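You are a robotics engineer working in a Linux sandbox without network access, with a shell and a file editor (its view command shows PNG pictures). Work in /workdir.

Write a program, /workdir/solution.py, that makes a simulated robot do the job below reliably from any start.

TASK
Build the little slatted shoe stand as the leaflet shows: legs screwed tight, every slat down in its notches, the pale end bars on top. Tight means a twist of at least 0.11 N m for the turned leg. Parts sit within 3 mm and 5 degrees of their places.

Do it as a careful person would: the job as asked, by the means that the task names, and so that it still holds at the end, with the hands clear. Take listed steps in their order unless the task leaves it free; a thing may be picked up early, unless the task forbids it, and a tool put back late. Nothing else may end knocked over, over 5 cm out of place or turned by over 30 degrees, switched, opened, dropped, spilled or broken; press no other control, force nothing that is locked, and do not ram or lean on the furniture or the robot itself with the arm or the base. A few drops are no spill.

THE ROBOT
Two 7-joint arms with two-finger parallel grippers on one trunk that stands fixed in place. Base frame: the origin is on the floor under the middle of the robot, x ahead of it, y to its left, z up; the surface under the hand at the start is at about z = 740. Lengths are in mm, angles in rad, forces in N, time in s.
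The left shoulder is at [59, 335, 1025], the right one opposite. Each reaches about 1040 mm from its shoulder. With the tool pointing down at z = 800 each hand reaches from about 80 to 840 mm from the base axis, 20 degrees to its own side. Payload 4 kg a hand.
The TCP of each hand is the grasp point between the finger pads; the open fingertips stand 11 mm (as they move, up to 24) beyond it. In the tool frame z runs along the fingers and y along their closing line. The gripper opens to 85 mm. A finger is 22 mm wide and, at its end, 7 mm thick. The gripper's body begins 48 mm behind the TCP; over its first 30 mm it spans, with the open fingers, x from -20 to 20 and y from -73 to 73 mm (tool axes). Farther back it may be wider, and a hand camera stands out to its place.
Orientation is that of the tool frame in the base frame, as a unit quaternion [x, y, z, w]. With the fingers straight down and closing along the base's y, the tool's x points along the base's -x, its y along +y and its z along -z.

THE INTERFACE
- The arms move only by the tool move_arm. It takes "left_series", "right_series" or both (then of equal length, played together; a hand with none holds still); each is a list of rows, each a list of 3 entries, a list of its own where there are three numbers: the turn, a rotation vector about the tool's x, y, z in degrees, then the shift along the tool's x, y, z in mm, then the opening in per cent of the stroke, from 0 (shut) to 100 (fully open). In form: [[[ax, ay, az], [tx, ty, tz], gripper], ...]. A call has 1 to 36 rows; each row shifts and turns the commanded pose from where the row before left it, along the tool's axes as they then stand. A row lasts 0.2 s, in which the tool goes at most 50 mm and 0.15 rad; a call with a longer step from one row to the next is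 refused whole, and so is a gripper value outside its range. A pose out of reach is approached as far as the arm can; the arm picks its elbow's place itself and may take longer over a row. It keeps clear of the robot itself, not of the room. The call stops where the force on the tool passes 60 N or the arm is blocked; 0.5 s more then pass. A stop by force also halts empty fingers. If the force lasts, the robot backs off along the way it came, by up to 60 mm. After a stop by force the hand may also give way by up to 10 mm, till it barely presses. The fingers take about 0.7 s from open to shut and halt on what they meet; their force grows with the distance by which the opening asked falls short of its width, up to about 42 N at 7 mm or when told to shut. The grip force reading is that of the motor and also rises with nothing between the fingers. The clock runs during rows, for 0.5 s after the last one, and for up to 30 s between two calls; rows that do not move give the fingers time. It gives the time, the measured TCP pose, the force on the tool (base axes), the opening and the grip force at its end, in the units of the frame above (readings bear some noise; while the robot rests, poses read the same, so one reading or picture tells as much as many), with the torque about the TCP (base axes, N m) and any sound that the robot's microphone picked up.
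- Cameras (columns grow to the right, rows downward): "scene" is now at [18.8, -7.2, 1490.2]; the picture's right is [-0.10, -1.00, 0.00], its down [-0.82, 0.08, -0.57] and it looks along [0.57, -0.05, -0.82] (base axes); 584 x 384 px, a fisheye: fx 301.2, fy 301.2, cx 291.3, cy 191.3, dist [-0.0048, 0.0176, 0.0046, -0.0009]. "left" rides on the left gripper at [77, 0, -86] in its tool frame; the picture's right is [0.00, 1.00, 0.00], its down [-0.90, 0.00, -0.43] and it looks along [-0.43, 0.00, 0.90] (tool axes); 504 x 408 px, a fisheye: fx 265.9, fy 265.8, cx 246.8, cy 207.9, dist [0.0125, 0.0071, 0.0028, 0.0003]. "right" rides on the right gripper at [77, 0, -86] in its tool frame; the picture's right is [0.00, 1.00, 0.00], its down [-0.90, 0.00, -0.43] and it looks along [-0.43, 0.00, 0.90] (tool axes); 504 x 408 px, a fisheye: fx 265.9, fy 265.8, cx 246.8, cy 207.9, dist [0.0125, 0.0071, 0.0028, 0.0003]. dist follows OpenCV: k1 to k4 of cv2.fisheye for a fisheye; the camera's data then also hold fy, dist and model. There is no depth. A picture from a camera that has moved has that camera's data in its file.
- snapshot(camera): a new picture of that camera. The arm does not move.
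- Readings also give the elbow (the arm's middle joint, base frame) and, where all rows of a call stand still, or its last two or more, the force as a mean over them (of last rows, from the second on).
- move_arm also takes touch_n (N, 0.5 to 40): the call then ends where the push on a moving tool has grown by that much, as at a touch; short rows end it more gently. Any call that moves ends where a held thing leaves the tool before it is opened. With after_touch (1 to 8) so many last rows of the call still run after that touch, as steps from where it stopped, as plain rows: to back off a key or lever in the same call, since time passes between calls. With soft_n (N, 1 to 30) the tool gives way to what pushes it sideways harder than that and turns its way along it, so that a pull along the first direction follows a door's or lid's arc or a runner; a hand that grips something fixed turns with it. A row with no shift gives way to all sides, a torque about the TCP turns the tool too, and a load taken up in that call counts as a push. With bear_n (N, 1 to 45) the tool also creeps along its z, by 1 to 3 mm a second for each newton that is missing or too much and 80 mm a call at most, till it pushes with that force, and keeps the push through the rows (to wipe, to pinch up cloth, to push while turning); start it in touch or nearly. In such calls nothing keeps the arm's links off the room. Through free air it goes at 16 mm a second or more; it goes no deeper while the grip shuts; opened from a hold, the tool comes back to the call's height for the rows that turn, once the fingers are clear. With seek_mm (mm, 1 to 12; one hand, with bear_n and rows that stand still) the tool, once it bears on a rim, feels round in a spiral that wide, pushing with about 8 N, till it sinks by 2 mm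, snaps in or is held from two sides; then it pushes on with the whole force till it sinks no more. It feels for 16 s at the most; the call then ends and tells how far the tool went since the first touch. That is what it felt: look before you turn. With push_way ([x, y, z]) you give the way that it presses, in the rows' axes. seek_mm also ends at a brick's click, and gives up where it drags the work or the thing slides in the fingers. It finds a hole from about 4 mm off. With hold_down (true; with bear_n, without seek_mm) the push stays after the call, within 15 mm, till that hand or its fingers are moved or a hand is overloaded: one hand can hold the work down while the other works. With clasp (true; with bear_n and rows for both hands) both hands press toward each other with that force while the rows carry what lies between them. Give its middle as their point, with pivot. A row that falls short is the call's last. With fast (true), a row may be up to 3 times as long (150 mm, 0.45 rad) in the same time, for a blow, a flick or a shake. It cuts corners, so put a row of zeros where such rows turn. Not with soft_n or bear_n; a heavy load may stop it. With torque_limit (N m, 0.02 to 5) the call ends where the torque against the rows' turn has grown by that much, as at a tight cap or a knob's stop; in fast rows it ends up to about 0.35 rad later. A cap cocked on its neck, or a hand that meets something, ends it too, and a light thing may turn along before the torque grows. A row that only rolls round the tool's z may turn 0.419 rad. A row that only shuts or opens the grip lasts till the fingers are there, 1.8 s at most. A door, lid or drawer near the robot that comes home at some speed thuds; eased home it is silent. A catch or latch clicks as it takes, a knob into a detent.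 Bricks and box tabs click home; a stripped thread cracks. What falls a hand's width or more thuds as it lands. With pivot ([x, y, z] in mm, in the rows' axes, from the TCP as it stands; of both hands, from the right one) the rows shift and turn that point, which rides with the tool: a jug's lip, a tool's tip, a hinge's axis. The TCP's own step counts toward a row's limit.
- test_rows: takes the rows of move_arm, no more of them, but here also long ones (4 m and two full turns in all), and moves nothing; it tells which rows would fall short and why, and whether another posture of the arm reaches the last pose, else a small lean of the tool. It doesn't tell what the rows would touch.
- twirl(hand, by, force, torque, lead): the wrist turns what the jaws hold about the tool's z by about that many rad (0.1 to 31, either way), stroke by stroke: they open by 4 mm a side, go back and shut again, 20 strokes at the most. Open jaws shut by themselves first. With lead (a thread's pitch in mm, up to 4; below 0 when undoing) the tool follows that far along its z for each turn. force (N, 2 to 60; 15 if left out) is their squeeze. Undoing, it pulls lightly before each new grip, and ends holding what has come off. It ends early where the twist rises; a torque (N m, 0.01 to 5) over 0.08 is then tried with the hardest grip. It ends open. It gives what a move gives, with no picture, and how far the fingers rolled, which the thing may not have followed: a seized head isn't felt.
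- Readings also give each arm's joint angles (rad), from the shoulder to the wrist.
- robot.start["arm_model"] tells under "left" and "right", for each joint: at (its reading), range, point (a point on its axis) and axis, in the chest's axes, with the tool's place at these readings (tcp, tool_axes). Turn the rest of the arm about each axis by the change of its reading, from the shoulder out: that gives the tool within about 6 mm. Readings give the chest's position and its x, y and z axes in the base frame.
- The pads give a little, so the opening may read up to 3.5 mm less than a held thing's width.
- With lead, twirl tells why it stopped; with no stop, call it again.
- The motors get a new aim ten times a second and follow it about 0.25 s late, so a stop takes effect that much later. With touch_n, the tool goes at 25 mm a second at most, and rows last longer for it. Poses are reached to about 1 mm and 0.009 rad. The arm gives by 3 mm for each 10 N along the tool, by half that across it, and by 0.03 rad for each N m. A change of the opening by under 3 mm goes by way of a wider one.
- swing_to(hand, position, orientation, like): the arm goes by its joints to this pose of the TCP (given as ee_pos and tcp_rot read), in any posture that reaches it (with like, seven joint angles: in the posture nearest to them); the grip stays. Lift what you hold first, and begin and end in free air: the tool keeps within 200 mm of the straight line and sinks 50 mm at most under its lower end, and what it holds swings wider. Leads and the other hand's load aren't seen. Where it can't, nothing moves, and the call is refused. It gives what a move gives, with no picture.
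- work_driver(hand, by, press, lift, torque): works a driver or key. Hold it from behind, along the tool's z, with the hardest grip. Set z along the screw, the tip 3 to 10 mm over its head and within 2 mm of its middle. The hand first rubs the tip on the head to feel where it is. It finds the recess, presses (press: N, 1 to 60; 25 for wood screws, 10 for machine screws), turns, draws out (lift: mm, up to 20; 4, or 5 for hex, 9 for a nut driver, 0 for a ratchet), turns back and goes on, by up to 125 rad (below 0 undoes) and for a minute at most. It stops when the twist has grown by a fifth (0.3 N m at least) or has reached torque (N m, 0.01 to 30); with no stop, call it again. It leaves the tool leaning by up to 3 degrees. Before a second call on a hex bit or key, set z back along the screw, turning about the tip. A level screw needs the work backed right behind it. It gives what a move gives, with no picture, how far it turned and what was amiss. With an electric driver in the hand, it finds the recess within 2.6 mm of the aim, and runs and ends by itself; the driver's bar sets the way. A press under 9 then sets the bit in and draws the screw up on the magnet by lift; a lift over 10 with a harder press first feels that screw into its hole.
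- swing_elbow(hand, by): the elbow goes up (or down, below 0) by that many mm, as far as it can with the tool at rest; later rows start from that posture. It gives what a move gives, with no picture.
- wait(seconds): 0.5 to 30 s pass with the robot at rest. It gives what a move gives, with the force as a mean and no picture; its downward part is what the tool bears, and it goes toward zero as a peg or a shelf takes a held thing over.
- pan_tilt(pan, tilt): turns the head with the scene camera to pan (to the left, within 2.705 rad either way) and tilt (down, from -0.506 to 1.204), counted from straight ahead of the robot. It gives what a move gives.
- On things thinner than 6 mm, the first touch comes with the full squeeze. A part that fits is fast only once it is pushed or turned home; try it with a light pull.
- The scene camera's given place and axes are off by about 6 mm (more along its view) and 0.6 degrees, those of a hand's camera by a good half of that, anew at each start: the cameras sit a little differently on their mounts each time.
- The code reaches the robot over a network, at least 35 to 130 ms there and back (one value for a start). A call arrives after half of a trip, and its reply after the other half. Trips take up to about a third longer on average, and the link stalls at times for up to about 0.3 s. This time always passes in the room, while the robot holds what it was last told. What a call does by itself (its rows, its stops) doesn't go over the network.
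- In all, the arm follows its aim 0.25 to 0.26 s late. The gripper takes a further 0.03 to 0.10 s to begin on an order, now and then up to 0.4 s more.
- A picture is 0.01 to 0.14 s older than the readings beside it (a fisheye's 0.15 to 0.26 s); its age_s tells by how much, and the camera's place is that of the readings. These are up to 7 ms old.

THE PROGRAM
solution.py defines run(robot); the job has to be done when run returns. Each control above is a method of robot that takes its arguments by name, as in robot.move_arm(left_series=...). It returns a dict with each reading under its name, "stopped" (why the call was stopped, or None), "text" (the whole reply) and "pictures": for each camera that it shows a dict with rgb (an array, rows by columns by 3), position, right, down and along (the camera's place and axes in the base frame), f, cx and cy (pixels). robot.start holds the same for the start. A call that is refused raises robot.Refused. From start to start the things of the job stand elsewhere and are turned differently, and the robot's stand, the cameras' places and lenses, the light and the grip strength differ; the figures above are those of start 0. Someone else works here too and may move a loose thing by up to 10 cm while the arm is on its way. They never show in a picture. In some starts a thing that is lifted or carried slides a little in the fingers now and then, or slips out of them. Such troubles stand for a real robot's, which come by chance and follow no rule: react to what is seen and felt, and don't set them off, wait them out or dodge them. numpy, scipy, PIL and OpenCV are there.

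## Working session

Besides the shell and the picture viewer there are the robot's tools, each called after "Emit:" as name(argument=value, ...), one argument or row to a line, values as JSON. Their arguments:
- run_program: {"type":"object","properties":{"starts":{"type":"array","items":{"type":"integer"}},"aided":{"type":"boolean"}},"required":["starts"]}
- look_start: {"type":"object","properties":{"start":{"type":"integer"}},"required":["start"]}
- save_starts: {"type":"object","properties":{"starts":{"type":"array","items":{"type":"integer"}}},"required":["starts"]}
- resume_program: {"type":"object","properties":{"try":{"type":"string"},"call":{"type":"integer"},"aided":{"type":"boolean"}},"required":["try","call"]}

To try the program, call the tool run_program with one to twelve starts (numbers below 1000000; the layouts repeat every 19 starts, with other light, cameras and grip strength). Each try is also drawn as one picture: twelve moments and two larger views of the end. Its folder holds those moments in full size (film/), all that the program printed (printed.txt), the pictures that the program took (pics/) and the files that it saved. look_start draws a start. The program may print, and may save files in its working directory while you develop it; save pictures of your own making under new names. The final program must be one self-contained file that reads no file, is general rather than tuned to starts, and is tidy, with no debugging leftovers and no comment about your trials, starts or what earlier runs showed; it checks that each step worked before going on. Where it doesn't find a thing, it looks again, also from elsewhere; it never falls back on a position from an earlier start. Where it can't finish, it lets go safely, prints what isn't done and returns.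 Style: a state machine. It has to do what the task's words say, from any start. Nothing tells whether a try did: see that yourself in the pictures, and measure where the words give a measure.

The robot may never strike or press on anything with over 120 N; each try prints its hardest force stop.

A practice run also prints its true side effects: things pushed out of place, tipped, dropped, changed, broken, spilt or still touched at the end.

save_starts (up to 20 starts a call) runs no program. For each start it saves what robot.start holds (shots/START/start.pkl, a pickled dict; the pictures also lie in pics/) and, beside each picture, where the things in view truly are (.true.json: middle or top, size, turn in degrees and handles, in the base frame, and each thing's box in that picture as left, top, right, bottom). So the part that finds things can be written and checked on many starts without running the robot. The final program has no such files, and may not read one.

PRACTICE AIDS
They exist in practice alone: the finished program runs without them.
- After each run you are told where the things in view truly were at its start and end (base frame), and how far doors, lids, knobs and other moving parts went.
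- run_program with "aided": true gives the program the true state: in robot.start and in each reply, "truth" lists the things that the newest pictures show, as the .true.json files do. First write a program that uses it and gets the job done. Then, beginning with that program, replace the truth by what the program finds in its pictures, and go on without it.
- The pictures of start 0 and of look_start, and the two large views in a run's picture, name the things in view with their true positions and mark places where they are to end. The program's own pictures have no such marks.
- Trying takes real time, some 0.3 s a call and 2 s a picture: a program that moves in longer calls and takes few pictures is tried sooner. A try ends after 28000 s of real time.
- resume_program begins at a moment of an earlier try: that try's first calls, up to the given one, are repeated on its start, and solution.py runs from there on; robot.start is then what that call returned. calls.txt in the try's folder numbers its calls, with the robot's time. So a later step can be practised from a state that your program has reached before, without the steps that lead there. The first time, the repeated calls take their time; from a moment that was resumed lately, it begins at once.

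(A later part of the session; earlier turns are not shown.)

```bash
cd /workdir && cat dev/s.py; cat dev/v.py; cat dev/lib.py; python dev/s.py 012 | cut -c1-220
```

```text
import sys,re,glob
# s.py RUNGLOB [filter]: one line for each part handled
flt=sys.argv[2] if len(sys.argv)>2 else ''
for run in sorted(glob.glob('/workdir/runs/%s*'%sys.argv[1])):
    out=[];st=''
    for l in open(run+'/debug.txt'):
        m=re.match(r'== #(\d+) t=(\d+) real=\d+ (\w+)(.*)',l)
        if m:
            st=m.group(3)
            if st=='look':
                x=re.match(r' (\w+) (.*?) -> (.*?) part .* grasp (\S+) \S+ \S+ \| \S+ (\S+)',m.group(4)); t=x.group(3)
                out.append('%s #%s %s %s o%.0f l%.0f'%(run[-2:],m.group(1),x.group(1)[0],t if t[0].isalpha() else x.group(2)+'>spot',float(x.group(4)),float(x.group(5))))
            continue
        if not out: continue
        m=re.match(r'\s+#\d+ measure (\S+) .* change (\S+) (\S+) (\S+) \| (\S+) (\S+) (\S+)',l)
        if m: out[-1]+=' M%s(%.1f,%.1f,%.1f,%.0f)'%(m.group(1)[1:],*map(float,m.group(2,3,4,6)))
        m=re.match(r'\s+#\d+ feel (\w+) tool-goal \[\s*(\S+)\s+(\S+)\s+([^\]\s]+)',l)
        if m and st=='insert': out[-1]+=' %s%.1f'%('' if m.group(1)=='True' else '!',float(m.group(4))-3)
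        m=re.match(r'\s+#\d+ fit (?!frame)(\w+|end bar) (\d\S+) n(\d+) .* moved (\S+) (\S+) (\S+) \| (\S+) (\S+) (\S+)',l)
        if m and st=='verify': out[-1]+=' V%s(%.1f,%.1f,%.1f|%.1f,%.1f,%.1f)'%(m.group(2)[1:],*map(float,m.groups()[3:]))
        if l.startswith('>>') and ' is in' not in l and 'loose' not in l: out[-1]+=' >>'+l.split(' ',2)[2].strip()[:34]
    for o in out:
        if re.search(flt,o): print(o[:260])
from lib import *
# v.py RUN calls... : montage of snapshots
run=sys.argv[1]; ks=list(map(int,sys.argv[2:]))
V,log=views_of(run,None,ks)
ims=[]
for k in ks:
    im=zoom(V[k].rgb,1.5 if len(ks)<=4 else 1).copy(); cv2.putText(im,str(k),(5,20),0,0.7,(255,255,0),2); ims.append(im)
save('m.png',tile(ims,2 if len(ks)<=4 else 3))
import sys,glob,pickle,json,time
sys.path.insert(0,'/workdir/dev')
for f in sorted(glob.glob('/workdir/src/*.py')): exec(compile(open(f).read(),f,'exec'))
np.set_printoptions(precision=2,suppress=True,linewidth=200)
def save(name,im):
    if im.dtype!=np.uint8: im=(np.clip(np.nan_to_num(im),0,1)*255).astype(np.uint8)
    cv2.imwrite('/workdir/view/'+name,cv2.cvtColor(im,cv2.COLOR_RGB2BGR) if im.ndim==3 else im)
def zoom(im,k): return cv2.resize(im,None,fx=k,fy=k,interpolation=cv2.INTER_CUBIC)
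MP=np.stack(np.meshgrid(np.arange(300,750,12.),np.arange(-450,450,12.),[749.]),-1).reshape(-1,3)
def log_of(run):
    run=glob.glob(f'/workdir/runs/{run}*')[0]
    f=open(run+'/log.pkl','rb'); log=[]
    while True:
        try: x=pickle.load(f)
        except EOFError: break
        if isinstance(x,list): return x
        log.append(x)
    return log
def state_of(run,n=None):
    run=glob.glob(f'/workdir/runs/{run}*')[0]
    fs=sorted(glob.glob(run+'/state_*.pkl'))
    if n is not None: fs=[f for f in fs if int(f[-8:-4])<=n] or fs[:1]
    return pickle.load(open(fs[-1],'rb'))
def scene_of(d):
    s=Scene(d['frame'],d['mat']); sh={x.name:x for x in PARTS}
    s.loose=[Thing(sh[n],p,f) for n,p,f in d['loose']]
    for p,x in zip(s.places,d['seated']): p.seated=x
    return s
def views_of(run,mounts=None,only=None):
    log=log_of(run); last={}; out={}
    for k,(n,kw,r) in enumerate(log):
        last.update(r)
        if n=='snapshot' and (only is None or k in only):
            c=kw['camera']; T=w=None
            if c!='scene':
                T=np.eye(4); T[:3,:3]=Rotation.from_quat(last[c+'_tcp_rot']).as_matrix(); T[:3,3]=last[c+'_ee_pos']; w=last[c+'_width']
            out[k]=View(r['pictures'][c],c,(mounts or {}).get(c,np.eye(4)),MP,T,w); out[k].truth=r.get('truth')
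    return out,log
def truth(i):
    seen={}
    for c in ['scene','left','right']:
        for t in json.load(open(f'/workdir/shots/{i%19}/pics/000_{c}.true.json'))['things']: seen[tuple(t['centre'])]=t
    return list(seen.values())
def overlay(v,things,k=2,im=None,col=(0,255,0),others=()):
    im=zoom(v.rgb,k) if im is None else im
    for t in things:
        e=visible_edges(v,t,others)
        for u in e.pixels: cv2.circle(im,(int((u[0]+.5)*k*4-2),int((u[1]+.5)*k*4-2)),4,col,-1,cv2.LINE_AA,2)
    return im
def tile(ims,cols=2):
    h=max(i.shape[0] for i in ims); w=max(i.shape[1] for i in ims); W=np.zeros((h*((len(ims)+cols-1)//cols),w*min(cols,len(ims)),3),np.uint8)
    for j,i in enumerate(ims): W[(j//cols)*h:(j//cols)*h+i.shape[0],(j%cols)*w:(j%cols)*w+i.shape[1]]=i
    return W
def ps(T): return '%.1f %.1f %.1f | %.1f %.1f %.1f'%(*T[:3,3],*Rotation.from_matrix(T[:3,:3]).as_euler('ZYX',degrees=True))
def tw(T): t=to_twist(T); return '%.2f %.2f %.2f | %.2f %.2f %.2f'%(*t[:3],*np.degrees(t[3:]))
t0 #49 l lower slat 5 o12 l-0 M.92(0.3,-0.2,0.1,0) >>insert: the slat slipped out of th
t0 #83 r lower slat 1 o12 l-0 M.98(-1.2,-0.5,0.4,-0) 6.4 5.8 2.1 V.83(-0.6,-0.1,-1.8|0.2,0.5,0.2)
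t0 #110 r lower slat 2 o12 l-0 M.99(-0.1,-0.4,0.1,-0) 6.2 2.3 V.83(-0.3,0.1,-2.1|-0.2,0.2,0.2)
t0 #132 r lower slat 3 o12 l-0 M.94(-0.2,-0.5,0.2,-0) 2.6 V.90(0.7,0.1,0.5|0.1,0.2,-0.6)
t0 #149 r lower slat 4 o-12 l-0 M.91(-0.2,0.2,0.1,0) 2.0 V.87(0.1,-0.4,-0.8|0.1,0.9,0.3)
t0 #166 l lower slat 5 o12 l-0 M.86(0.4,-0.4,0.0,0) 5.1 !3.1 V.86(0.5,0.5,0.0|-0.2,0.7,0.8)
t0 #185 r end bar>spot o0 l-0 M.84(0.0,0.1,0.3,0) >>a end bar is set down to be taken 
t0 #200 l leg 4 o0 l-0 M.96(-0.4,0.0,-0.0,0) 6.1 V.82(-0.2,-0.1,-0.1|-0.1,0.3,0.0)
t0 #220 l leg>spot o0 l-0 M.90(-0.2,0.1,0.5,0) >>a leg is set down to be taken anew
t0 #234 r leg 3 o0 l-0 M.91(-0.2,0.2,0.6,0) 15.5 6.7 V.67(0.7,0.5,-0.4|0.0,0.0,-0.0)
t0 #259 l leg 2 o0 l-0 M.83(-0.5,-0.2,-0.2,0) 5.6 V.77(0.4,0.1,-0.9|0.0,0.1,-0.0)
t0 #279 l leg>spot o-2 l-15 M.96(0.3,-0.0,0.0,0) >>a leg is set down to be taken anew
t0 #293 r leg 1 o0 l-0 M.84(-1.0,-0.0,0.8,0) 7.0 V.77(-0.1,-0.1,0.3|-0.2,0.1,0.0)
t0 #313 r rail 1 o0 l-0 M.82(-0.3,0.6,-0.1,0) 2.2 V.89(-1.0,0.1,0.1|0.3,0.1,-0.3)
t0 #330 r rail 2 o-26 l-10 M.77(-0.8,-0.7,0.1,-0) >>insert: the rail slipped out of th
t0 #364 r rail 2 o-26 l-10 M.82(-0.1,-0.6,-0.3,0) M.83(0.1,-0.4,-4.8,3) M.87(-0.4,-0.6,-2.8,2) 42.4 43.0 39.8 4.2 V.90(0.1,0.2,-0.2|-0.2,-0.1,0.0)
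t0 #401 r upper slat 1 o-12 l-0 M.94(-0.8,0.7,-0.1,-0) 2.4 V.88(0.0,0.5,0.8|-0.1,-1.5,-0.4)
t0 #418 r upper slat 2 o-12 l-0 M.97(-0.9,0.4,0.0,-0) 2.2 V.89(0.1,0.3,-0.2|-0.0,0.3,0.9)
t0 #435 l upper slat 6 o12 l-0 M.93(0.4,-0.0,0.1,0) 5.4 !3.3 V.88(0.3,0.3,1.4|0.1,-0.5,0.6)
t0 #454 l upper slat 5 o-12 l-0 M.90(-0.6,0.0,0.0,-0) 2.7 V.91(0.3,-0.1,1.6|-0.2,-1.1,-0.4)
t0 #471 l slat>spot o-24 l0 M.91(-0.5,-0.0,0.7,0) >>a slat is set down to be taken ane
t0 #485 l upper slat 4 o12 l-0 M.92(0.4,-0.5,0.0,0) 2.5 V.90(0.1,-0.5,-0.1|-0.1,-2.6,-0.4)
t0 #502 l slat>spot o-12 l-0 M.88(-0.2,0.0,0.2,-0) >>a slat is set down to be taken ane
t0 #516 l upper slat 3 o-12 l-0 M.93(-0.1,-0.3,-0.1,0) 5.1 !3.2 V.90(0.3,0.7,-2.3|-0.4,-1.0,0.3)
t0 #534 r end bar 1 o-0 l-0 M.87(0.3,-0.4,0.0,0) 17.2 3.3 V.98(-0.3,0.4,0.6|-0.1,-0.0,-0.2)
t0 #553 r end bar 2 o-8 l20 M.85(-0.3,0.3,0.1,0) >>insert: the stand isn't where it w >>a end bar is set down to be taken 
t0 #569 l end bar 2 o-28 l10 M.85(-0.2,-0.2,0.0,0) 16.9 17.1 !3.3 V.95(0.2,-0.8,-0.0|0.3,0.3,0.1) >>the shoe stand is built
t1 #49 l lower slat 4 o12 l-0 M.92(-0.0,0.4,0.2,-0) 2.3 V.89(-0.7,-0.0,1.2|0.1,-0.1,-0.6)
t1 #66 l lower slat 2 o12 l-0 M.93(0.0,0.4,0.1,-0) 2.2 V.86(0.5,0.1,0.5|-0.2,2.0,-0.3)
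t1 #83 l lower slat 1 o12 l-0 M.98(0.4,0.2,0.2,-0) 2.4 V.91(0.5,-0.0,0.9|0.2,-0.2,-0.5)
t1 #100 l lower slat 3 o-12 l-0 M.95(0.9,-0.4,0.1,0) 2.3 V.87(0.7,-0.1,-0.1|0.1,-0.9,0.0)
t1 #117 l lower slat 5 o-12 l-0 M.93(-0.6,-0.0,0.0,0) 2.0 V.88(-0.3,0.6,0.4|0.1,-1.8,-0.0)
t1 #134 r end bar>spot o0 l-0 M.81(-0.1,-1.0,-0.1,0) >>a end bar is set down to be taken 
t1 #149 l leg 4 o0 l-0 M.73(-0.1,0.0,0.1,0) 6.0 V.85(-0.2,-0.1,-0.0|-0.1,0.1,0.0)
t1 #169 l leg 3 o0 l-0 M.88(0.3,-0.1,0.9,-0) 16.0 7.0 V.85(-0.4,0.5,0.4|-0.1,0.1,-0.0)
t1 #193 l leg 2 o0 l-0 M.93(-0.6,-0.2,0.5,-0) 6.6 V.90(-0.0,-0.1,-0.5|-0.0,0.1,0.0)
t1 #212 l leg 1 o0 l-0 M.89(-0.7,-0.5,0.9,-0) 7.0 V.90(0.1,0.4,0.8|-0.1,0.2,0.0)
t1 #231 r rail 1 o-0 l-0 M.78(0.1,0.1,0.2,0) 2.7 V.88(0.8,1.1,-0.2|0.3,-0.3,0.1)
t1 #249 r rail 2 o-44 l-0 M.90(-0.2,-0.8,-0.3,-0) 2.5 V.96(-0.5,0.7,-1.1|-0.0,0.5,-0.0)
t1 #266 r upper slat 4 o-12 l-0 M.99(-0.2,-1.4,-0.0,-0) 6.3 6.0 6.3 7.4 M.98(-0.1,-1.3,0.0,0) 2.5 V.86(-0.5,0.0,-0.3|0.1,-0.3,0.5)
t1 #306 r upper slat 1 o-12 l-0 M.96(0.0,-0.5,0.1,0) 6.6 6.7 7.8 2.7 V.86(0.5,0.1,1.2|-0.2,-0.6,-0.2)
t1 #338 r upper slat 2 o-12 l-0 M.98(-0.0,-1.0,0.1,0) 4.9 !3.5 V.86(0.2,0.1,1.1|-0.0,-0.8,0.7)
t1 #356 l upper slat 6 o12 l-0 M.93(0.3,0.6,-0.0,0) 2.5 V.91(0.6,0.4,-0.4|0.0,0.9,0.8)
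t1 #374 l upper slat 3 o12 l-0 >>grasp: the slat slipped out of the
t1 #408 l upper slat 3 o12 l-0 M.98(0.2,0.6,-0.0,0) 2.4 V.91(-0.8,-0.0,-1.1|0.1,2.0,-0.3)
t1 #426 l upper slat 5 o12 l-0 M.00(0.6,0.6,-0.0,0) 2.2 V.95(0.5,-0.6,-0.9|0.0,-2.4,-0.2)
t1 #443 r end bar 1 o0 l-0 M.86(0.1,-0.7,0.1,-0) 2.5 V.98(-0.5,0.0,0.7|-0.1,0.1,-0.7)
t1 #461 r end bar 2 o-12 l30 M.74(-0.7,-0.7,-0.6,-2) 1.4 V.97(-0.8,0.4,0.6|-0.0,-0.5,0.2) >>the shoe stand is built
15 #49 l lower slat 4 o12 l-0 M.94(0.2,0.6,0.2,-0) 2.3 V.89(-0.8,0.2,-1.8|0.0,0.7,-0.3)
15 #66 l lower slat 1 o12 l-0 M.92(0.3,0.6,0.1,0) 2.4 V.85(0.3,-0.0,-1.3|0.2,1.0,-0.0)
15 #83 l lower slat 2 o12 l-0 M.93(-0.2,0.7,0.1,-0) 2.0 V.89(-0.7,-0.1,1.3|-0.2,0.1,-0.5)
15 #100 l lower slat 5 o12 l-0 M.90(0.1,0.1,0.2,-0) 2.1 V.94(-0.1,0.4,-1.3|-0.0,-0.8,-0.0)
15 #117 l lower slat 3 o12 l-0 M.93(-0.1,0.7,0.1,-0) 2.3 V.90(1.2,-0.2,-0.6|0.1,0.4,0.5)
15 #134 r end bar>spot o0 l-0 M.78(-0.6,-0.1,0.2,0) >>a end bar is set down to be taken 
15 #149 l leg 4 o0 l-0 M.92(0.5,0.0,0.5,-1) 6.4 V.89(-0.4,0.1,0.3|0.0,0.1,-0.0)
15 #169 l leg 3 o0 l-0 M.94(-0.5,-0.0,0.0,0) 6.2 V.94(-0.7,0.2,0.4|0.1,0.1,0.0)
15 #188 l leg 2 o0 l-0 M.90(-1.0,-0.2,0.7,-0) 6.9 V.89(-0.6,0.2,0.5|-0.1,0.0,-0.0)
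15 #207 l leg 1 o0 l-0 M.93(-0.1,0.3,0.0,0) 6.1 V.91(0.4,0.5,-0.2|0.1,0.1,0.0)
15 #226 r rail 1 o0 l-0 M.73(0.7,0.2,0.6,0) M.76(-0.4,0.1,-0.2,-0) M.74(0.0,0.1,0.0,0) 2.9 V.82(0.6,-0.1,0.6|0.2,0.0,-0.0)
15 #252 r rail 2 o-0 l-0 M.66(-0.4,-0.3,-3.0,1) M.68(-0.0,-0.3,-0.0,-0) M.71(-0.5,-0.4,0.0,-0) 3.0 V.86(0.7,0.7,0.0|0.0,-0.7,0.0)
15 #277 r upper slat 1 o-12 l-0 M.80(-0.2,-0.1,0.4,0) 7.1 3.3 4.0 V.81(0.4,0.2,1.0|-0.3,-1.1,-0.6)
15 #300 l upper slat 6 o12 l-0 M.98(-0.1,0.5,0.2,-0) 2.6 V.85(0.5,0.2,-1.8|0.0,-1.1,0.1)
15 #318 l upper slat 2 o12 l-0 M.89(-0.3,0.9,0.1,-0) 2.8 V.92(-0.1,0.4,1.0|-0.0,1.0,-0.2)
15 #335 l upper slat 5 o12 l-0 M.91(-0.8,0.7,-0.1,-0) 4.1 4.7 M.92(0.7,0.6,-0.2,0) 3.6 4.5 6.5 7.0 7.4 M.99(-0.1,0.6,-0.2,0) 7.2 7.0 7.9 6.6 M.00(0.1,0.8,-0.1,0) 7.5 5.5 7.0 6.8 >>insert: upper slat 5 doesn't go in >>a s
15 #427 l upper slat 5 o12 l-0 M.86(0.1,0.8,-0.1,0) 2.3 V.91(0.3,0.3,-1.1|-0.3,0.3,-0.1)
15 #444 l upper slat 4 o12 l-0 M.96(1.0,-0.1,0.1,-0) 5.8 5.0 3.4 V.87(-0.3,0.1,-1.5|-0.1,-0.9,0.4)
15 #467 l upper slat 3 o-0 l-0 M.83(0.9,1.1,-0.1,-0) M.88(-0.2,1.2,-0.1,-0) 6.0 5.8 3.1 V.93(0.1,0.1,-0.9|-0.2,-2.6,-0.2)
15 #498 r end bar 1 o0 l-0 M.78(-0.0,-0.2,0.2,0) 2.6 V.88(-0.5,-0.6,1.4|0.1,-0.0,-0.1)
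15 #516 r end bar 2 o-4 l10 M.73(-0.2,-0.3,1.6,0) >>insert: the stand isn't where it w >>a end bar is set down to be taken 
15 #532 l end bar 2 o-24 l-0 M.95(-0.1,-0.2,0.1,0) 2.4 V.91(-1.5,-0.9,0.4|0.3,0.0,-0.1) >>the shoe stand is built
```

```bash
cd /workdir && awk '/== #335 .* look/,/== #444 /' runs/012_start15/debug.txt | grep -v "seat rail\|fit rail" | cut -c1-200 | sed 's/stretch.*//; s/truth (\(.*\), \[.*/truth \1/' | head -90
```

```text
== #335 t=980 real=852 look left slat -> upper slat 5 part 502.1 505.3 758.0 | 90.3 7.0 -4.4 grasp 12.0 0.0 20.0 | 0.0 -0.0 0.0 open 48
   #337 fit slat 0.98 n66 501.7 507.7 756.3 | 89.8 8.2 -3.4  moved 2.55 0.50 -1.38 | 1.09 1.23 -0.46
== #337 t=985 real=855 grasp 
   #340 feel False tool-goal [-0.22  0.2   0.17] rot [ 0.25 -0.03 -0.12] F [ 0.5 -0.2 -0.4] T [ 0.    0.01 -0.01] z 774.9 
== #342 t=994 real=860 measure 
   #343 measure 0.91 -12.5 0.7 -20.5 | 0.0 -0.1 -0.0 change -0.78 0.68 -0.09 | -0.00 -0.14 0.02 mid [501.97 507.5  785.76] truth [503.0, 507.0, 784.0], -180.0
== #343 t=994 real=861 insert 
   #345 as_before 0.82 -12.5 0.0 -20.5 | 0.0 -0.1 -0.0 change 0.18 0.26 -0.24 | 0.00 0.36 0.03 mid [514.49 104.05 944.94] truth [515.0, 104.0, 944.0], 88.0
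   #345 fit frame 0.89 n302 512.3 38.5 787.0 | 88.2 -0.0 -0.0  moved -0.05 0.29 0.00 | -0.00 0.00 0.07
   #348 feel True tool-goal [ 0.72 -0.36  7.13] rot [ 0.23  0.23 -0.07] F [ 0.4 -1.   0.5] T [-0.03  0.08  0.01] z 953.6 
   #349 feel True tool-goal [ 0.72 -0.36  7.73] rot [-0.   -0.22 -0.07] F [-0.6 -0.4  0. ] T [-0.05 -0.03 -0.03] z 953.2 
   #351 as_before 0.77 -12.5 0.0 -20.5 | 0.0 -0.1 -0.0 change 0.59 0.16 -0.37 | -0.00 1.39 0.16 mid [514.07 104.9  945.09] truth [514.0, 105.0, 944.0], 88.0
== #351 t=1009 real=875 measure 
   #353 measure 0.92 -11.8 0.6 -20.7 | -0.3 0.1 0.0 change 0.71 0.62 -0.18 | 0.00 0.25 -0.25 mid [501.37 508.63 786.14] truth [502.0, 508.0, 785.0], 180.0
== #353 t=1014 real=879 insert 
   #355 as_before 0.77 -11.8 0.0 -20.7 | -0.0 0.1 0.0 change -0.18 -0.20 -0.44 | 0.00 0.80 0.09 mid [513.77 104.99 944.47] truth [513.0, 105.0, 944.0], 88.0
   #355 fit frame 0.93 n296 512.3 38.2 787.0 | 88.2 -0.0 -0.0  moved -0.24 -0.06 0.00 | -0.00 0.00 0.00
   #358 feel True tool-goal [ 0.87 -0.39  6.6 ] rot [-0.   -0.08 -0.01] F [-0.5 -0.5  0. ] T [-0.05  0.02  0.06] z 953.3 
   #359 feel True tool-goal [ 0.87 -0.39  7.5 ] rot [-0.   -0.08 -0.01] F [ 0.3 -0.3  0.6] T [0.01 0.   0.08] z 953.2 
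   #361 as_before 0.83 -11.8 0.0 -20.7 | -0.0 0.1 0.0 change -0.01 0.44 -0.23 | 0.00 1.21 -0.32 mid [513.77 104.77 944.27] truth [513.0, 105.0, 943.0], 88.0
   #361 fit frame 0.97 n306 512.1 38.2 787.0 | 88.2 -0.0 -0.0  moved 0.01 0.21 0.00 | -0.00 0.00 0.03
   #364 feel True tool-goal [ 1.   -0.38  9.5 ] rot [-0.   -0.08 -0.18] F [ 0.3 -0.2 -0.7] T [-0.02 -0.06  0.12] z 956.2 
   #366 as_before 0.84 -11.8 0.0 -20.7 | -0.0 0.1 0.0 change -0.25 0.36 -0.11 | 0.00 1.21 -0.24 mid [514.27 105.37 945.07] truth [514.0, 105.0, 944.0], 88.0
   #366 fit frame 0.96 n307 512.1 38.1 787.0 | 88.3 -0.0 -0.0  moved -0.08 -0.05 0.00 | -0.00 0.00 0.05
   #369 feel True tool-goal [ 1.23 -0.06 10.  ] rot [-0.    0.03 -0.07] F [ 0.  -1.   1.3] T [0.   0.06 0.05] z 956.7 
   #371 as_before 0.85 -11.8 0.0 -20.7 | -0.0 0.1 0.0 change -0.64 -0.01 -0.71 | 0.00 0.48 -0.10 mid [513.57 105.47 945.27] truth [513.0, 106.0, 944.0], 88.0
   #371 fit frame 0.93 n310 511.9 37.9 787.0 | 88.3 -0.0 -0.0  moved -0.24 0.25 0.00 | -0.00 0.00 0.03
   #374 feel True tool-goal [ 1.13  0.31 10.4 ] rot [-0.12 -0.08 -0.11] F [ 1.2 -1.2  0.7] T [-0.01  0.01  0.01] z 957.1 
== #375 t=1049 real=912 measure 
   #377 measure 0.99 -12.0 0.6 -20.9 | -0.2 0.4 -0.0 change -0.15 0.62 -0.17 | -0.00 0.29 -0.18 mid [501.26 508.21 786.55] truth [502.0, 508.0, 786.0], -180.0
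== #377 t=1054 real=916 insert 
   #379 as_before 0.77 -12.0 0.0 -20.9 | -0.0 0.4 -0.0 change -0.38 -0.26 -0.32 | -0.00 0.97 0.14 mid [513.96 105.39 945.38] truth [513.0, 105.0, 944.0], 88.0
   #379 fit frame 0.96 n314 511.9 38.2 787.0 | 88.3 -0.0 -0.0  moved 0.31 0.03 0.00 | -0.00 -0.00 0.01
   #382 feel True tool-goal [ 1.32 -0.01 10.17] rot [-0.12 -0.02 -0.12] F [ 0.5 -1.  -0.3] T [-0.01 -0.01  0.03] z 957.1 
   #384 as_before 0.82 -12.0 0.0 -20.9 | -0.0 0.4 -0.0 change -0.14 -0.25 -0.41 | 0.00 0.71 0.08 mid [512.71 105.09 944.55] truth [512.0, 105.0, 944.0], 88.0
   #384 fit frame 0.95 n293 512.1 37.9 787.0 | 88.4 -0.0 -0.0  moved -0.32 -0.23 0.00 | -0.00 -0.00 0.03
   #387 feel True tool-goal [ 1.06 -0.02  9.97] rot [-0.12  0.1  -0.11] F [ 0.9  0.1 -0.2] T [0.   0.03 0.02] z 956.9 
   #389 as_before 0.85 -12.0 0.0 -20.9 | -0.0 0.4 -0.0 change -0.06 0.53 -0.29 | 0.00 1.20 -0.26 mid [512.96 104.89 945.88] truth [513.0, 105.0, 945.0], 88.0
   #389 fit frame 0.93 n308 512.3 37.8 787.0 | 88.4 -0.0 -0.0  moved -0.06 -0.18 0.00 | -0.00 -0.00 0.02
   #392 feel True tool-goal [-0.38  0.82 10.87] rot [-0.12  0.1  -0.12] F [0.3 0.3 0.3] T [0.03 0.02 0.02] z 957.8 
   #394 as_before 0.86 -12.0 0.0 -20.9 | -0.0 0.4 -0.0 change 0.04 0.27 -0.21 | -0.00 1.22 -0.17 mid [512.41 105.49 945.45] truth [512.0, 105.0, 945.0], 88.0
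   #394 fit frame 0.92 n303 512.2 37.8 787.0 | 88.4 -0.0 -0.0  moved -0.06 0.03 0.00 | 0.00 -0.00 -0.02
   #397 feel True tool-goal [ 1.12 -0.01  9.57] rot [-0.12 -0.02 -0.13] F [ 1.9  0.1 -0.2] T [-0.02 -0.03  0.01] z 956.5 
== #398 t=1086 real=945 measure 
   #400 measure 1.00 -11.9 0.8 -21.0 | -0.3 0.7 -0.0 change 0.05 0.83 -0.10 | -0.00 0.30 -0.28 mid [501.2  508.22 786.36] truth [502.0, 508.0, 786.0], -180.0
== #400 t=1091 real=949 insert 
   #402 fit frame 0.90 n318 511.9 37.9 787.0 | 88.4 -0.0 -0.0  moved 0.14 0.34 0.00 | -0.00 -0.00 0.01
   #405 feel True tool-goal [ 1.34  0.32 10.5 ] rot [ 0.1  -0.3   0.09] F [1.4 0.1 1.3] T [-0.01 -0.03 -0.02] z 957.6 
   #407 fit frame 0.92 n300 512.5 37.9 787.0 | 88.4 -0.0 -0.0  moved -0.04 -0.60 0.00 | 0.00 -0.00 -0.01
   #410 feel True tool-goal [ 1.44 -0.24  8.5 ] rot [0.1  0.16 0.06] F [-0.5 -0.9 -0.2] T [ 0.02 -0.05  0.07] z 955.6 
   #412 fit frame 0.90 n313 512.1 37.8 787.0 | 88.4 -0.0 -0.0  moved -0.11 0.43 0.00 | -0.00 -0.00 0.01
   #415 feel True tool-goal [ 1.01  0.32 10.  ] rot [0.11 0.27 0.02] F [1.2 0.3 0.4] T [ 0.   -0.01 -0.04] z 957.1 
   #417 fit frame 0.92 n306 512.2 37.7 787.0 | 88.4 -0.0 -0.0  moved -0.04 -0.13 0.00 | -0.00 -0.00 0.01
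   #420 feel True tool-goal [1.31 0.37 9.8 ] rot [0.1  0.04 0.05] F [0.4 0.4 0.7] T [-0.02  0.04  0.02] z 956.9 
>> #421 insert: upper slat 5 doesn't go in
== #421 t=1124 real=978 recover 
== #421 t=1124 real=978 set_down 
   #423 feel True tool-goal [0.4  0.66 6.69] rot [0.24 0.   0.35] F [0.5 0.3 0.1] T [-0.04 -0.02 -0.01] z 777.8 
>> #426 a slat is set down to be taken anew
   #427 fit slat 0.95 n66 340.0 92.9 758.6 | 89.5 1.9 -0.4  moved -0.67 0.70 1.91 | -0.13 1.86 -0.00
   #427 fit slat 0.95 n73 339.8 93.7 756.0 | 90.1 0.0 -0.0  moved 0.86 0.16 -0.00 | -0.00 0.00 0.61
== #427 t=1135 real=986 choose 
== #427 t=1135 real=987 look left slat -> upper slat 5 part 339.8 93.7 756.0 | 90.1 0.0 -0.0 grasp 12.0 0.0 20.0 | 0.0 -0.0 0.0 open 48
   #429 fit slat 0.98 n73 339.8 93.3 758.0 | 89.4 2.4 0.4  moved -0.49 0.06 2.00 | 0.44 2.35 -0.74
   #429 fit slat 0.94 n73 339.8 92.9 756.0 | 90.3 -0.0 0.0  moved -0.41 -0.01 -0.00 | 0.00 -0.00 0.92
   #429 fit slat 0.97 n73 339.8 93.0 756.0 | 89.2 -0.0 0.0  moved 0.17 -0.08 -0.00 | 0.00 0.00 -1.12
== #429 t=1138 real=989 grasp 
   #432 feel False tool-goal [ 0.38  0.47 -0.5 ] rot [-0.08 -0.24 -0.17] F [-0.6  0.   0.1] T [ 0.01 -0.02 -0.01] z 775.5 
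== #434 t=1148 real=994 measure 
   #435 measure 0.86 -12.6 0.8 -19.8 | -0.0 0.5 -0.0 change 0.08 0.79 -0.12 | -0.00 0.25 -0.01 mid [339.34  93.41 785.68] truth [340.0, 93.0, 786.0], 180.0
== #435 t=1148 real=995 insert 
   #437 as_before 0.86 -12.6 0.0 -19.8 | -0.0 0.5 -0.0 change 0.22 0.17 0.28 | 0.00 -0.60 -0.07 mid [514.42 104.52 944.23] truth [515.0, 105.0, 945.0], -92.0
   #437 fit frame 0.87 n316 512.2 37.7 787.0 | 88.2 -0.0 -0.0  moved -0.05 -0.01 0.00 | 0.00 0.00 -0.19
   #440 feel True tool-goal [ 0.09 -0.01  5.32] rot [-0.01  0.04 -0.19] F [-0.3  0.4  0.4] T [ 0.01 -0.04 -0.02] z 951.2 
== #440 t=1158 real=1003 verify 
   #444 fit frame 0.92 n366 512.0 37.8 787.0 | 88.2 -0.0 -0.0  moved 0.10 0.18 0.00 | 0.00 -0.00 0.06
   #444 fit slat 0.91 n64 513.1 104.5 929.9 | 177.6 0.4 -0.3  moved 0.32 0.35 -1.10 | -0.26 0.35 -0.09
   seat upper slat 5 True 0.87 -0.71 -1.10 | -0.25 0.33 -0.64
>> #444 upper slat 5 is in
== #444 t=1162 real=1007 choose 
```

```bash
cd /workdir && cat src/b_vision.py
```

```text
# ----------------------------------------------------------------------------------------- vision

def ramp(values, low, high):
    return np.clip((values - low) / (high - low), 0, 1)


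def sample(image, pixels):
    """The image at these pixels, given as an array of any shape that ends in (column, row)."""
    flat = pixels.reshape(-1, 2).astype(np.float32)
    padded = np.vstack([flat, np.zeros((-len(flat) % 512, 2), np.float32)]).reshape(-1, 512, 2)
    values = cv2.remap(image, padded, None, cv2.INTER_CUBIC, borderMode=cv2.BORDER_REPLICATE)
    return values.reshape(-1, *image.shape[2:])[:len(flat)].reshape(pixels.shape[:-1] + image.shape[2:])


class View:
    """A picture with its camera. The colour maps are taken relative to the mat's colour in it."""

    def __init__(self, picture, camera, mount, mat_points, tool=None, width=None):
        self.camera, self.tool, self.width = camera, tool, width
        self.rgb = np.asarray(picture["rgb"])[..., :3]
        self.focal = np.array([picture["f"], picture["fy"]])
        self.centre = np.array([picture["cx"], picture["cy"]])
        self.dist = np.asarray(picture["dist"], float)
        self.stated = np.eye(4)
        axes = np.array([picture["right"], picture["down"], picture["along"]], float).T
        self.stated[:3, :3] = Rotation.from_matrix(axes).as_matrix()
        self.stated[:3, 3] = picture["position"]
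        self.set_mount(mount)
        self.map_colours(mat_points)

    def set_mount(self, mount):
        """Takes the camera's offset from its stated place, and marks what the fingers hide."""
        self.pose = self.stated @ mount
        self.eye = self.pose[:3, 3]
        rows, columns = np.indices(self.rgb.shape[:2])
        blind = (np.hypot(columns - self.centre[0], rows - self.centre[1]) > 1.08 * self.focal[0]).astype(np.uint8)
        if self.tool is not None:
            for part in finger_boxes(self.width):
                pixels = self.project(apply(self.tool, box_skin([part], 15.0)))
                cv2.fillConvexPoly(blind, cv2.convexHull(pixels.round().astype(np.int32)), 1)
        blind[[0, -1]] = blind[:, [0, -1]] = 1
        self.clear = cv2.dilate(blind, np.ones((7, 7), np.uint8)) == 0

    def map_colours(self, mat_points):
        logs = np.log(cv2.GaussianBlur(self.rgb.astype(np.float32), (0, 0), 0.8) + 4)
        tints = np.dstack([logs[..., 0] - logs[..., 1], logs[..., 1] - logs[..., 2], logs[..., 1]])
        pixels = self.project(mat_points)
        seen = sample(tints, pixels[self.shows(pixels)]) if self.shows(pixels).sum() > 50 else tints[::8, ::8]
        seen = seen.reshape(-1, 3)
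        tan = (seen[:, 1] > 0.12) & (seen[:, 0] > 0.05) & (seen[:, 0] < seen[:, 1] + 0.15)
        seen = seen[tan] if tan.sum() > 20 else seen
        mat = np.median(seen, axis=0)
        for reach in (0.12, 0.08, 0.05):
            near = norm(seen[:, :2] - mat[:2], axis=1) < reach
            mat = np.median(seen[near], axis=0) if near.any() else mat
        redness, yellowness, light = np.moveaxis(tints - mat, -1, 0)
        glare = ramp(-yellowness, 0.09, 0.17) * ramp(redness - 0.6 * yellowness, -0.1, -0.02)
        red = np.maximum(ramp(redness - 0.3 * np.maximum(yellowness, 0), 0.08, 0.2), glare)
        teal = ramp(-redness, 0.2, 0.35) * (1 - red)
        pale = ramp(yellowness + 0.5 * redness + 0.15 * np.clip(light, 0, 0.3), 0.035, 0.11) * (1 - red)
        self.maps = {"red": red, "pale": pale, "table": teal, "not table": 1 - teal,
                     "rgb": self.rgb.astype(np.float32) * np.float32(140 / np.exp(mat[2]))}

    def project(self, points):
        local = (points - self.eye) @ self.pose[:3, :3]
        radius = np.maximum(np.hypot(local[..., 0], local[..., 1]), 1e-9)
        angle = np.arctan2(radius, local[..., 2])
        bent = angle * np.polyval(np.r_[self.dist[::-1], 1], np.minimum(angle, 1.6) ** 2)
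        return local[..., :2] * (bent / radius)[..., None] * self.focal + self.centre

    def shows(self, pixels):
        height, width = self.clear.shape
        return self.clear[np.clip(pixels[..., 1], 0, height - 1).astype(int),
                          np.clip(pixels[..., 0], 0, width - 1).astype(int)]

    def hidden(self, points, things):
        result = np.zeros(len(points), bool)
        rays = unit(points - self.eye)
        for thing in things:
            way = apply(thing.pose, thing.shape.centre) - self.eye
            if not (norm(np.cross(rays, way), axis=1) < norm(thing.shape.half) + 2).any():
                continue
            back = inverse(thing.pose)
            result |= ray_hits(apply(back, self.eye), apply(back, points), thing.shape.bulk, 0.995, -1.0)
        return result

    def region(self, outline):
        """The part of the picture inside a closed line of points."""
        blank = np.zeros(self.clear.shape, np.uint8)
        return cv2.fillPoly(blank, [self.project(outline).round().astype(np.int32)], 1) > 0

    def shadow(self, things):
        """The part of the picture that shows neither the fingers nor these things."""
        blind = np.zeros(self.clear.shape, np.uint8)
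        for thing in things:
            for part in thing.shape.bulk:
                pixels = self.project(apply(thing.pose, box_skin([part], 40.0)))
                cv2.fillConvexPoly(blind, cv2.convexHull(pixels.round().astype(np.int32)), 1)
        return self.clear & (cv2.dilate(blind, np.ones((3, 3), np.uint8)) == 0)


@dataclass
class Edges:
    """A shape's visible edge samples in one view."""
    points: np.ndarray
    pixels: np.ndarray
    normals: np.ndarray     # across the edge, in the picture
    inward: np.ndarray      # on the silhouette, 1 or -1 as the normal points into the shape or out; else 0
    crowded: np.ndarray     # another edge runs close beside it
    lengthwise: np.ndarray  # the edge runs along the shape's longest side


def visible_edges(view, thing, others=()):
    shape, T = thing.shape, thing.pose
    eye = apply(inverse(T), view.eye)
    samples = shape.outline(eye)
    points = apply(T, samples[:, :3])
    keep = view.shows(view.project(points))
    keep[keep] = ~view.hidden(points[keep], others)
    local, along, points = samples[keep, :3], samples[keep, 3:], points[keep]
    pixels = view.project(points)
    tangents = unit(view.project(apply(T, local + 0.5 * along)) - pixels)
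    normals = np.c_[tangents[:, 1], -tangents[:, 0]]
    across = unit(np.cross(along, local - eye)) * 0.7
    sense = np.sign(((view.project(apply(T, local + across)) - pixels) * normals).sum(1))
    inward = sense * (shape.covers(eye, local + across).astype(int) - shape.covers(eye, local - across))
    gap = normals @ pixels.T - (normals * pixels).sum(1)[:, None]
    run = tangents @ pixels.T - (tangents * pixels).sum(1)[:, None]
    apart = norm(np.cross(local[None] - local[:, None], along[:, None]), axis=-1) > 3.5
    crowded = ((np.abs(gap) < 2.5) & (np.abs(run) < 4) & apart & (np.abs(tangents @ tangents.T) > 0.9)).any(1)
    return Edges(points, pixels, normals, inward, crowded, np.abs(along[:, shape.half.argmax()]) > 0.7)


def find_edges(view, edges, channel, reach):
    """Searches along each normal; gives the offset to the edge in pixels and how sure that is (0 to 1)."""
    if len(edges.pixels) == 0:
        return np.zeros(0), np.zeros(0)
    steps = np.arange(-reach - 1, reach + 1.01, 0.5)
    tangents = edges.normals[:, ::-1] * (1, -1)
    pixels = edges.pixels[:, None] + steps[:, None] * edges.normals[:, None]
    profile = np.mean([sample(view.maps[channel], pixels + side * tangents[:, None]) for side in (-1.2, 0, 1.2)], 0)
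    change = profile[:, 2:] - profile[:, :-2]
    if channel == "rgb":
        slope = norm(change, axis=-1) / 20 * np.where(edges.crowded & (edges.inward == 0), 0, 1)[:, None]
    else:
        slope = change * edges.inward[:, None] / 0.25
    steps, middle = steps[2:-2], slope[:, 1:-1]
    peaks = (middle >= slope[:, :-2]) & (middle > slope[:, 2:]) & view.shows(pixels[:, 2:-2])
    merit = np.where(peaks, np.clip(middle, 0, 1.5) * np.exp(-0.5 * (steps / (0.6 * reach)) ** 2), 0)
    best, row = merit.argmax(1), np.arange(len(merit))
    before, peak, after = (slope[row, best + k] for k in range(3))
    offset = steps[best] + 0.25 * np.clip((before - after) / np.minimum(before - 2 * peak + after, -1e-6), -1, 1)
    return offset, np.where(merit[row, best] > 0, ramp(peak, 0.2, 0.7), 0)


def edge_gradient(view, edges):
    """Pixels along its normal that each sample moves for a millimetre along each axis of the base."""
    moved = view.project(edges.points[:, None] + 0.1 * np.eye(3)) - edges.pixels[:, None]
    return (moved * edges.normals[:, None]).sum(-1) / 0.1


def twist_rows(T, points, gradient):
    """The same for a twist of the frame T, which carries the points."""
    local = gradient @ T[:3, :3]
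    return np.hstack([local, np.cross(apply(inverse(T), points), local)])


def robust_solve(rows, offsets, sureness, scale, stiffness, drift):
    """The least squares step with Cauchy weights, pulled back toward where the search began."""
    step = np.zeros(rows.shape[1])
    for width in (4 * scale, 2 * scale, scale, scale):
        weights = sureness / (1 + ((offsets - rows @ step) / width) ** 2) / (2 * scale) ** 2
        normal = rows.T @ (rows * weights[:, None]) + np.diag(stiffness)
        step = np.linalg.solve(normal, rows.T @ (weights * offsets) - stiffness * drift)
    return step


def slack(shift, turn):
    """How far a pose may be off, in mm and degrees, as one number or one for each of its axes."""
    return np.r_[np.broadcast_to(shift, 3), deg(np.broadcast_to(turn, 3))]


COARSE = (("colour", 10), ("colour", 6), ("colour", 4), ("rgb", 3), ("rgb", 2), ("rgb", 2))
FINE = (("rgb", 4), ("rgb", 3), ("rgb", 2), ("rgb", 2))
OUTLINE = (("colour", 4), ("colour", 2))


@dataclass
class Fit:
    pose: np.ndarray
    score: float = 0.0      # share of the visible edges found in their place; ends weigh as much as sides
    count: int = 0          # visible edge samples

    def good(self, score=0.6, count=30):
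        return self.score >= score and self.count >= count


def fit(views, shape, guess, freedom, others=(), passes=COARSE, riders=()):
    """Moves the shape from the guess until its edges, and those of things fixed to it, lie on the pictures'."""
    T = guess
    for channel, reach in passes:
        members = [Thing(shape, T)] + [Thing(rider.shape, T @ rider.pose) for rider in riders]
        findings = []
        for view, member in itertools.product(views, members):
            edges = visible_edges(view, member, [*others, *(each for each in members if each is not member)])
            findings.append((twist_rows(T, edges.points, edge_gradient(view, edges)),
                             *find_edges(view, edges, shape.colour if channel == "colour" else channel, reach),
                             ~edges.crowded | (edges.inward != 0), edges.lengthwise))
        rows, offsets, sureness, judged, lengthwise = (np.concatenate(each) for each in zip(*findings))
        if judged.sum() < 8:
            return Fit(T)
        step = robust_solve(rows, offsets, sureness, reach / 5, freedom ** -2.0, to_twist(inverse(guess) @ T))
        T = T @ from_twist(step)
    found = sureness * (1 - ramp(np.abs(offsets - rows @ step), 0.7, 1.4))
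    shares = [found[group].mean() for group in (judged & lengthwise, judged & ~lengthwise) if group.sum() >= 4]
    return Fit(T, np.mean(shares), int(judged.sum()))


class Grip:
    """A part in the fingers, as one view shows it. It can slide, sink and turn about their closing line."""

    def __init__(self, view, held):
        self.view, self.shape, self.guess = view, held.shape, view.tool @ held.pose
        self.closing, self.along = np.round(np.abs(held.pose[1, :3])), np.eye(3)[held.shape.half.argmax()]
        self.across = 1 - self.closing - self.along
        self.pads = apply(inverse(held.pose), (0, 0, 18))

    def fit(self, start, slide, sink, turn, passes):
        shift, lean = 0.4, 0.4
        if self.shape is LEG:       # the pads don't square it, and its foot is far from them
            shift, lean, sink, turn = 2.0, 1.0, max(sink, 3.0), max(turn, 2.0)
        shifts = slide * self.along + sink * self.across + shift * self.closing
        turns = turn * self.closing + lean * self.across
        return fit([self.view], self.shape, start, slack(shifts + 0.01, turns + 0.01), (), passes)

    def merit(self, found):
        """The score, less a little for the way that the part would have had to slide."""
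        way = norm(apply(found.pose, self.pads) - apply(self.guess, self.pads))
        return found.score - 0.04 * ramp(way, 1.5, 3.0) - 0.002 * way

    def search(self, slides, sinks, turns):
        fits = []
        for slide, sink, turn in itertools.product(slides, sinks, turns):
            change = from_twist(np.r_[slide * self.along + sink * self.across, deg(turn) * self.closing])
            start = self.guess @ pose(*self.pads) @ change @ pose(*-self.pads)
            fits.append(self.fit(start, 4, 0.4 + np.ptp(sinks) / 3, 0.4 + np.ptp(turns) / 5, COARSE))
        return max(fits, key=self.merit)

    def as_before(self):
        found = self.fit(self.guess, 2, 0.5, 1.2, FINE)
        return found.good(0.5) and np.abs(to_twist(inverse(self.guess) @ found.pose) / slack(1.2, 1.3)).max() < 1

    def measure(self):
        """Fits the part against the mat; searches only as far as needed."""
        leg = self.shape is LEG
        found = self.fit(self.guess, 0.1 if leg else 3, 0.3, 0.3, COARSE[1:])
        for enough, *ranges in (LEG_SLIPS if leg else STICK_SLIPS):
            if not found.good(enough):
                found = max(found, self.search(*ranges), key=self.merit)
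        if self.shape is SLAT and abs(apply(inverse(found.pose), self.view.eye)[0]) < SLAT.half[0] + 2:
            found.pose = self.fit(found.pose, 1, 0, 0, OUTLINE).pose    # its rounded edges each show as two
        return found


# Ever wider searches in the fingers: the score that makes one needless, then the slides, sinks and turns to try.
STICK_SLIPS = [(0.75, [0], (-3, 0, 3), (-3, 0, 3)), (0.72, range(-54, 55, 6), [0], [0]),
               (0.65, range(-40, 41, 10), (-5, 0, 5), range(-24, 25, 8))]
LEG_SLIPS = [(0.92, range(-15, 1, 3), [0], (-4, 0, 4)), (0.7, range(-24, 9, 4), (-6, 0, 6), range(-24, 25, 6))]


def calibrate(views, frame, others):
    """Fits the frame and each hand camera's offset on its mount to views from many sides."""
    cameras = sorted({view.camera for view in views})
    mounts = {camera: np.eye(4) for camera in cameras}
    freedom = np.r_[slack((30, 30, 0.01), (0.01, 0.01, 10)), np.tile(slack(4, 0.5), len(cameras))]
    for channel, reach in (("red", 12), ("red", 8), ("red", 5), *3 * [("rgb", 3)], *4 * [("rgb", 2)]):
        rows, offsets, sureness = [], [], []
        for view in views:
            edges = visible_edges(view, Thing(FRAME, frame), others)
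            gradient = edge_gradient(view, edges)
            block = np.zeros((len(gradient), len(freedom)))
            column = 6 + 6 * cameras.index(view.camera)
            block[:, :6] = twist_rows(frame, edges.points, gradient)
            block[:, column:column + 6] = -twist_rows(view.pose, edges.points, gradient)
            offset, sure = find_edges(view, edges, channel, reach)
            rows.append(block)
            offsets.append(offset)
            sureness.append(sure)
        drift = np.r_[np.zeros(6), np.concatenate([to_twist(mounts[camera]) for camera in cameras])]
        step = robust_solve(np.vstack(rows), np.concatenate(offsets), np.concatenate(sureness), reach / 5,
                            freedom ** -2.0, drift)
        frame = frame @ from_twist(step[:6])
        for i, camera in enumerate(cameras):
            mounts[camera] = mounts[camera] @ from_twist(step[6 + 6 * i:12 + 6 * i])
        for view in views:
            view.set_mount(mounts[view.camera])
    return frame, mounts


def known_mean(layers, least=1):
    return np.nansum(layers, 0) / np.maximum((~np.isnan(layers)).sum(0), least).astype(np.float32)


class Chart:
    """A grid over the table into which the views' colour maps are drawn from above."""

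    def __init__(self, low, high, cell):
        self.low, self.cell = np.array(low, float), cell
        self.grid = np.stack(np.meshgrid(*[np.arange(a, b, cell) for a, b in zip(low, high)], indexing="ij"), -1)

    def cells(self, points):
        index = np.clip(np.round((points[:, :2] - self.low) / self.cell), 0, np.array(self.grid.shape[:2]) - 1)
        return tuple(index.astype(int).T)

    def layers(self, views, masks, channel, z):
        """The colour map of each view at height z; NaN where that view can't tell."""
        points = np.dstack([self.grid, np.full(self.grid.shape[:2], z)])
        result = []
        for view, mask in zip(views, masks):
            pixels = view.project(points).astype(np.float32)
            seen = cv2.remap(mask.astype(np.uint8), pixels, None, cv2.INTER_NEAREST) > 0
            seen &= norm(points[..., :2] - view.eye[:2], axis=-1) < 1.7 * (view.eye[2] - z)
            result.append(np.where(seen, cv2.remap(view.maps[channel], pixels, None, cv2.INTER_LINEAR), np.nan))
        return np.array(result, np.float32)

    def hull(self, views, masks, channel, z, witnesses=1):
        """Where the views agree that the colour fills that place; NaN where too few can tell."""
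        layers = np.sort(self.layers(views, masks, channel, z), axis=0)
        count = (~np.isnan(layers)).sum(0)
        lenient = np.take_along_axis(layers, (count[None] >= 4).astype(int), 0)[0]
        return np.where(count >= witnesses, (layers[0] + lenient) / 2, np.nan)

    def mean(self, views, masks, channel, z):
        return known_mean(self.layers(views, masks, channel, z))

    def matches(self, image, terms, floor, limit, turns=60):
        """Places (x, y, yaw) where a template fits; a term is (weight, length, width, x, y) of a patch."""
        image, size = np.nan_to_num(image).astype(np.float32), int(np.ceil(np.hypot(*image.shape))) + 20
        best, best_yaw = np.full(image.shape, -1, np.float32), np.zeros(image.shape)
        for yaw in np.arange(turns) * np.pi / turns:
            turn = cv2.getRotationMatrix2D((image.shape[1] / 2, image.shape[0] / 2), -np.degrees(yaw), 1)
            turn[:, 2] += (size - np.array(image.shape[::-1])) / 2
            turned, merit = cv2.warpAffine(image, turn, (size, size)), 0
            for weight, length, width, x, y in terms:
                mean = cv2.blur(turned, (int(width / self.cell) | 1, int(length / self.cell) | 1))
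                merit = merit + weight * np.roll(mean, (-round(x / self.cell), -round(y / self.cell)), (0, 1))
            merit = cv2.warpAffine(merit, turn, image.shape[::-1], flags=cv2.INTER_LINEAR | cv2.WARP_INVERSE_MAP)
            best_yaw[merit > best] = yaw
            best = np.maximum(best, merit)
        found = []
        while len(found) < limit and best.max() > floor:
            cell = np.unravel_index(best.argmax(), best.shape)
            found.append((*self.grid[cell], best_yaw[cell]))
            local = (self.grid - self.grid[cell]) @ pose(yaw=best_yaw[cell])[:2, :2]
            best[(np.abs(local[..., 0]) < 0.45 * terms[0][1] + 12) & (np.abs(local[..., 1]) < 18)] = -1
        return found


def stick_template(length, width):
    return [(1.0, length - 8, width - 8, 0, 0)] + [term for s in (-1, 1) for term in (
        (-0.25, length, 6, 0, s * (width / 2 + 7)), (-0.25, 8, width - 8, s * (length / 2 + 8), 0))]


POST_TEMPLATE = [(1.4, 24, 24, 0, 0), (-1.4, 60, 60, 0, 0)]
BEAMS = [term for s in (-1, 1) for term in ((0.5, 320, 22, 0, s * STUD_Y), (0.25, 18, 130, s * STUD_X, 0),
                                            (-0.2, 14, 130, s * 185, 0))]
FRAME_TEMPLATE = BEAMS + [(-0.8, 240, 50, 0, 0)]
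STAND_TEMPLATE = BEAMS + [(-0.5, 320, 14, 0, s * 92) for s in (-1, 1)]
MAT_TEMPLATE = [(0.5, 90, 550, 520, 0), (0.5, 90, 550, -520, 0), (-2.0, 920, 550, 0, 0)]
```

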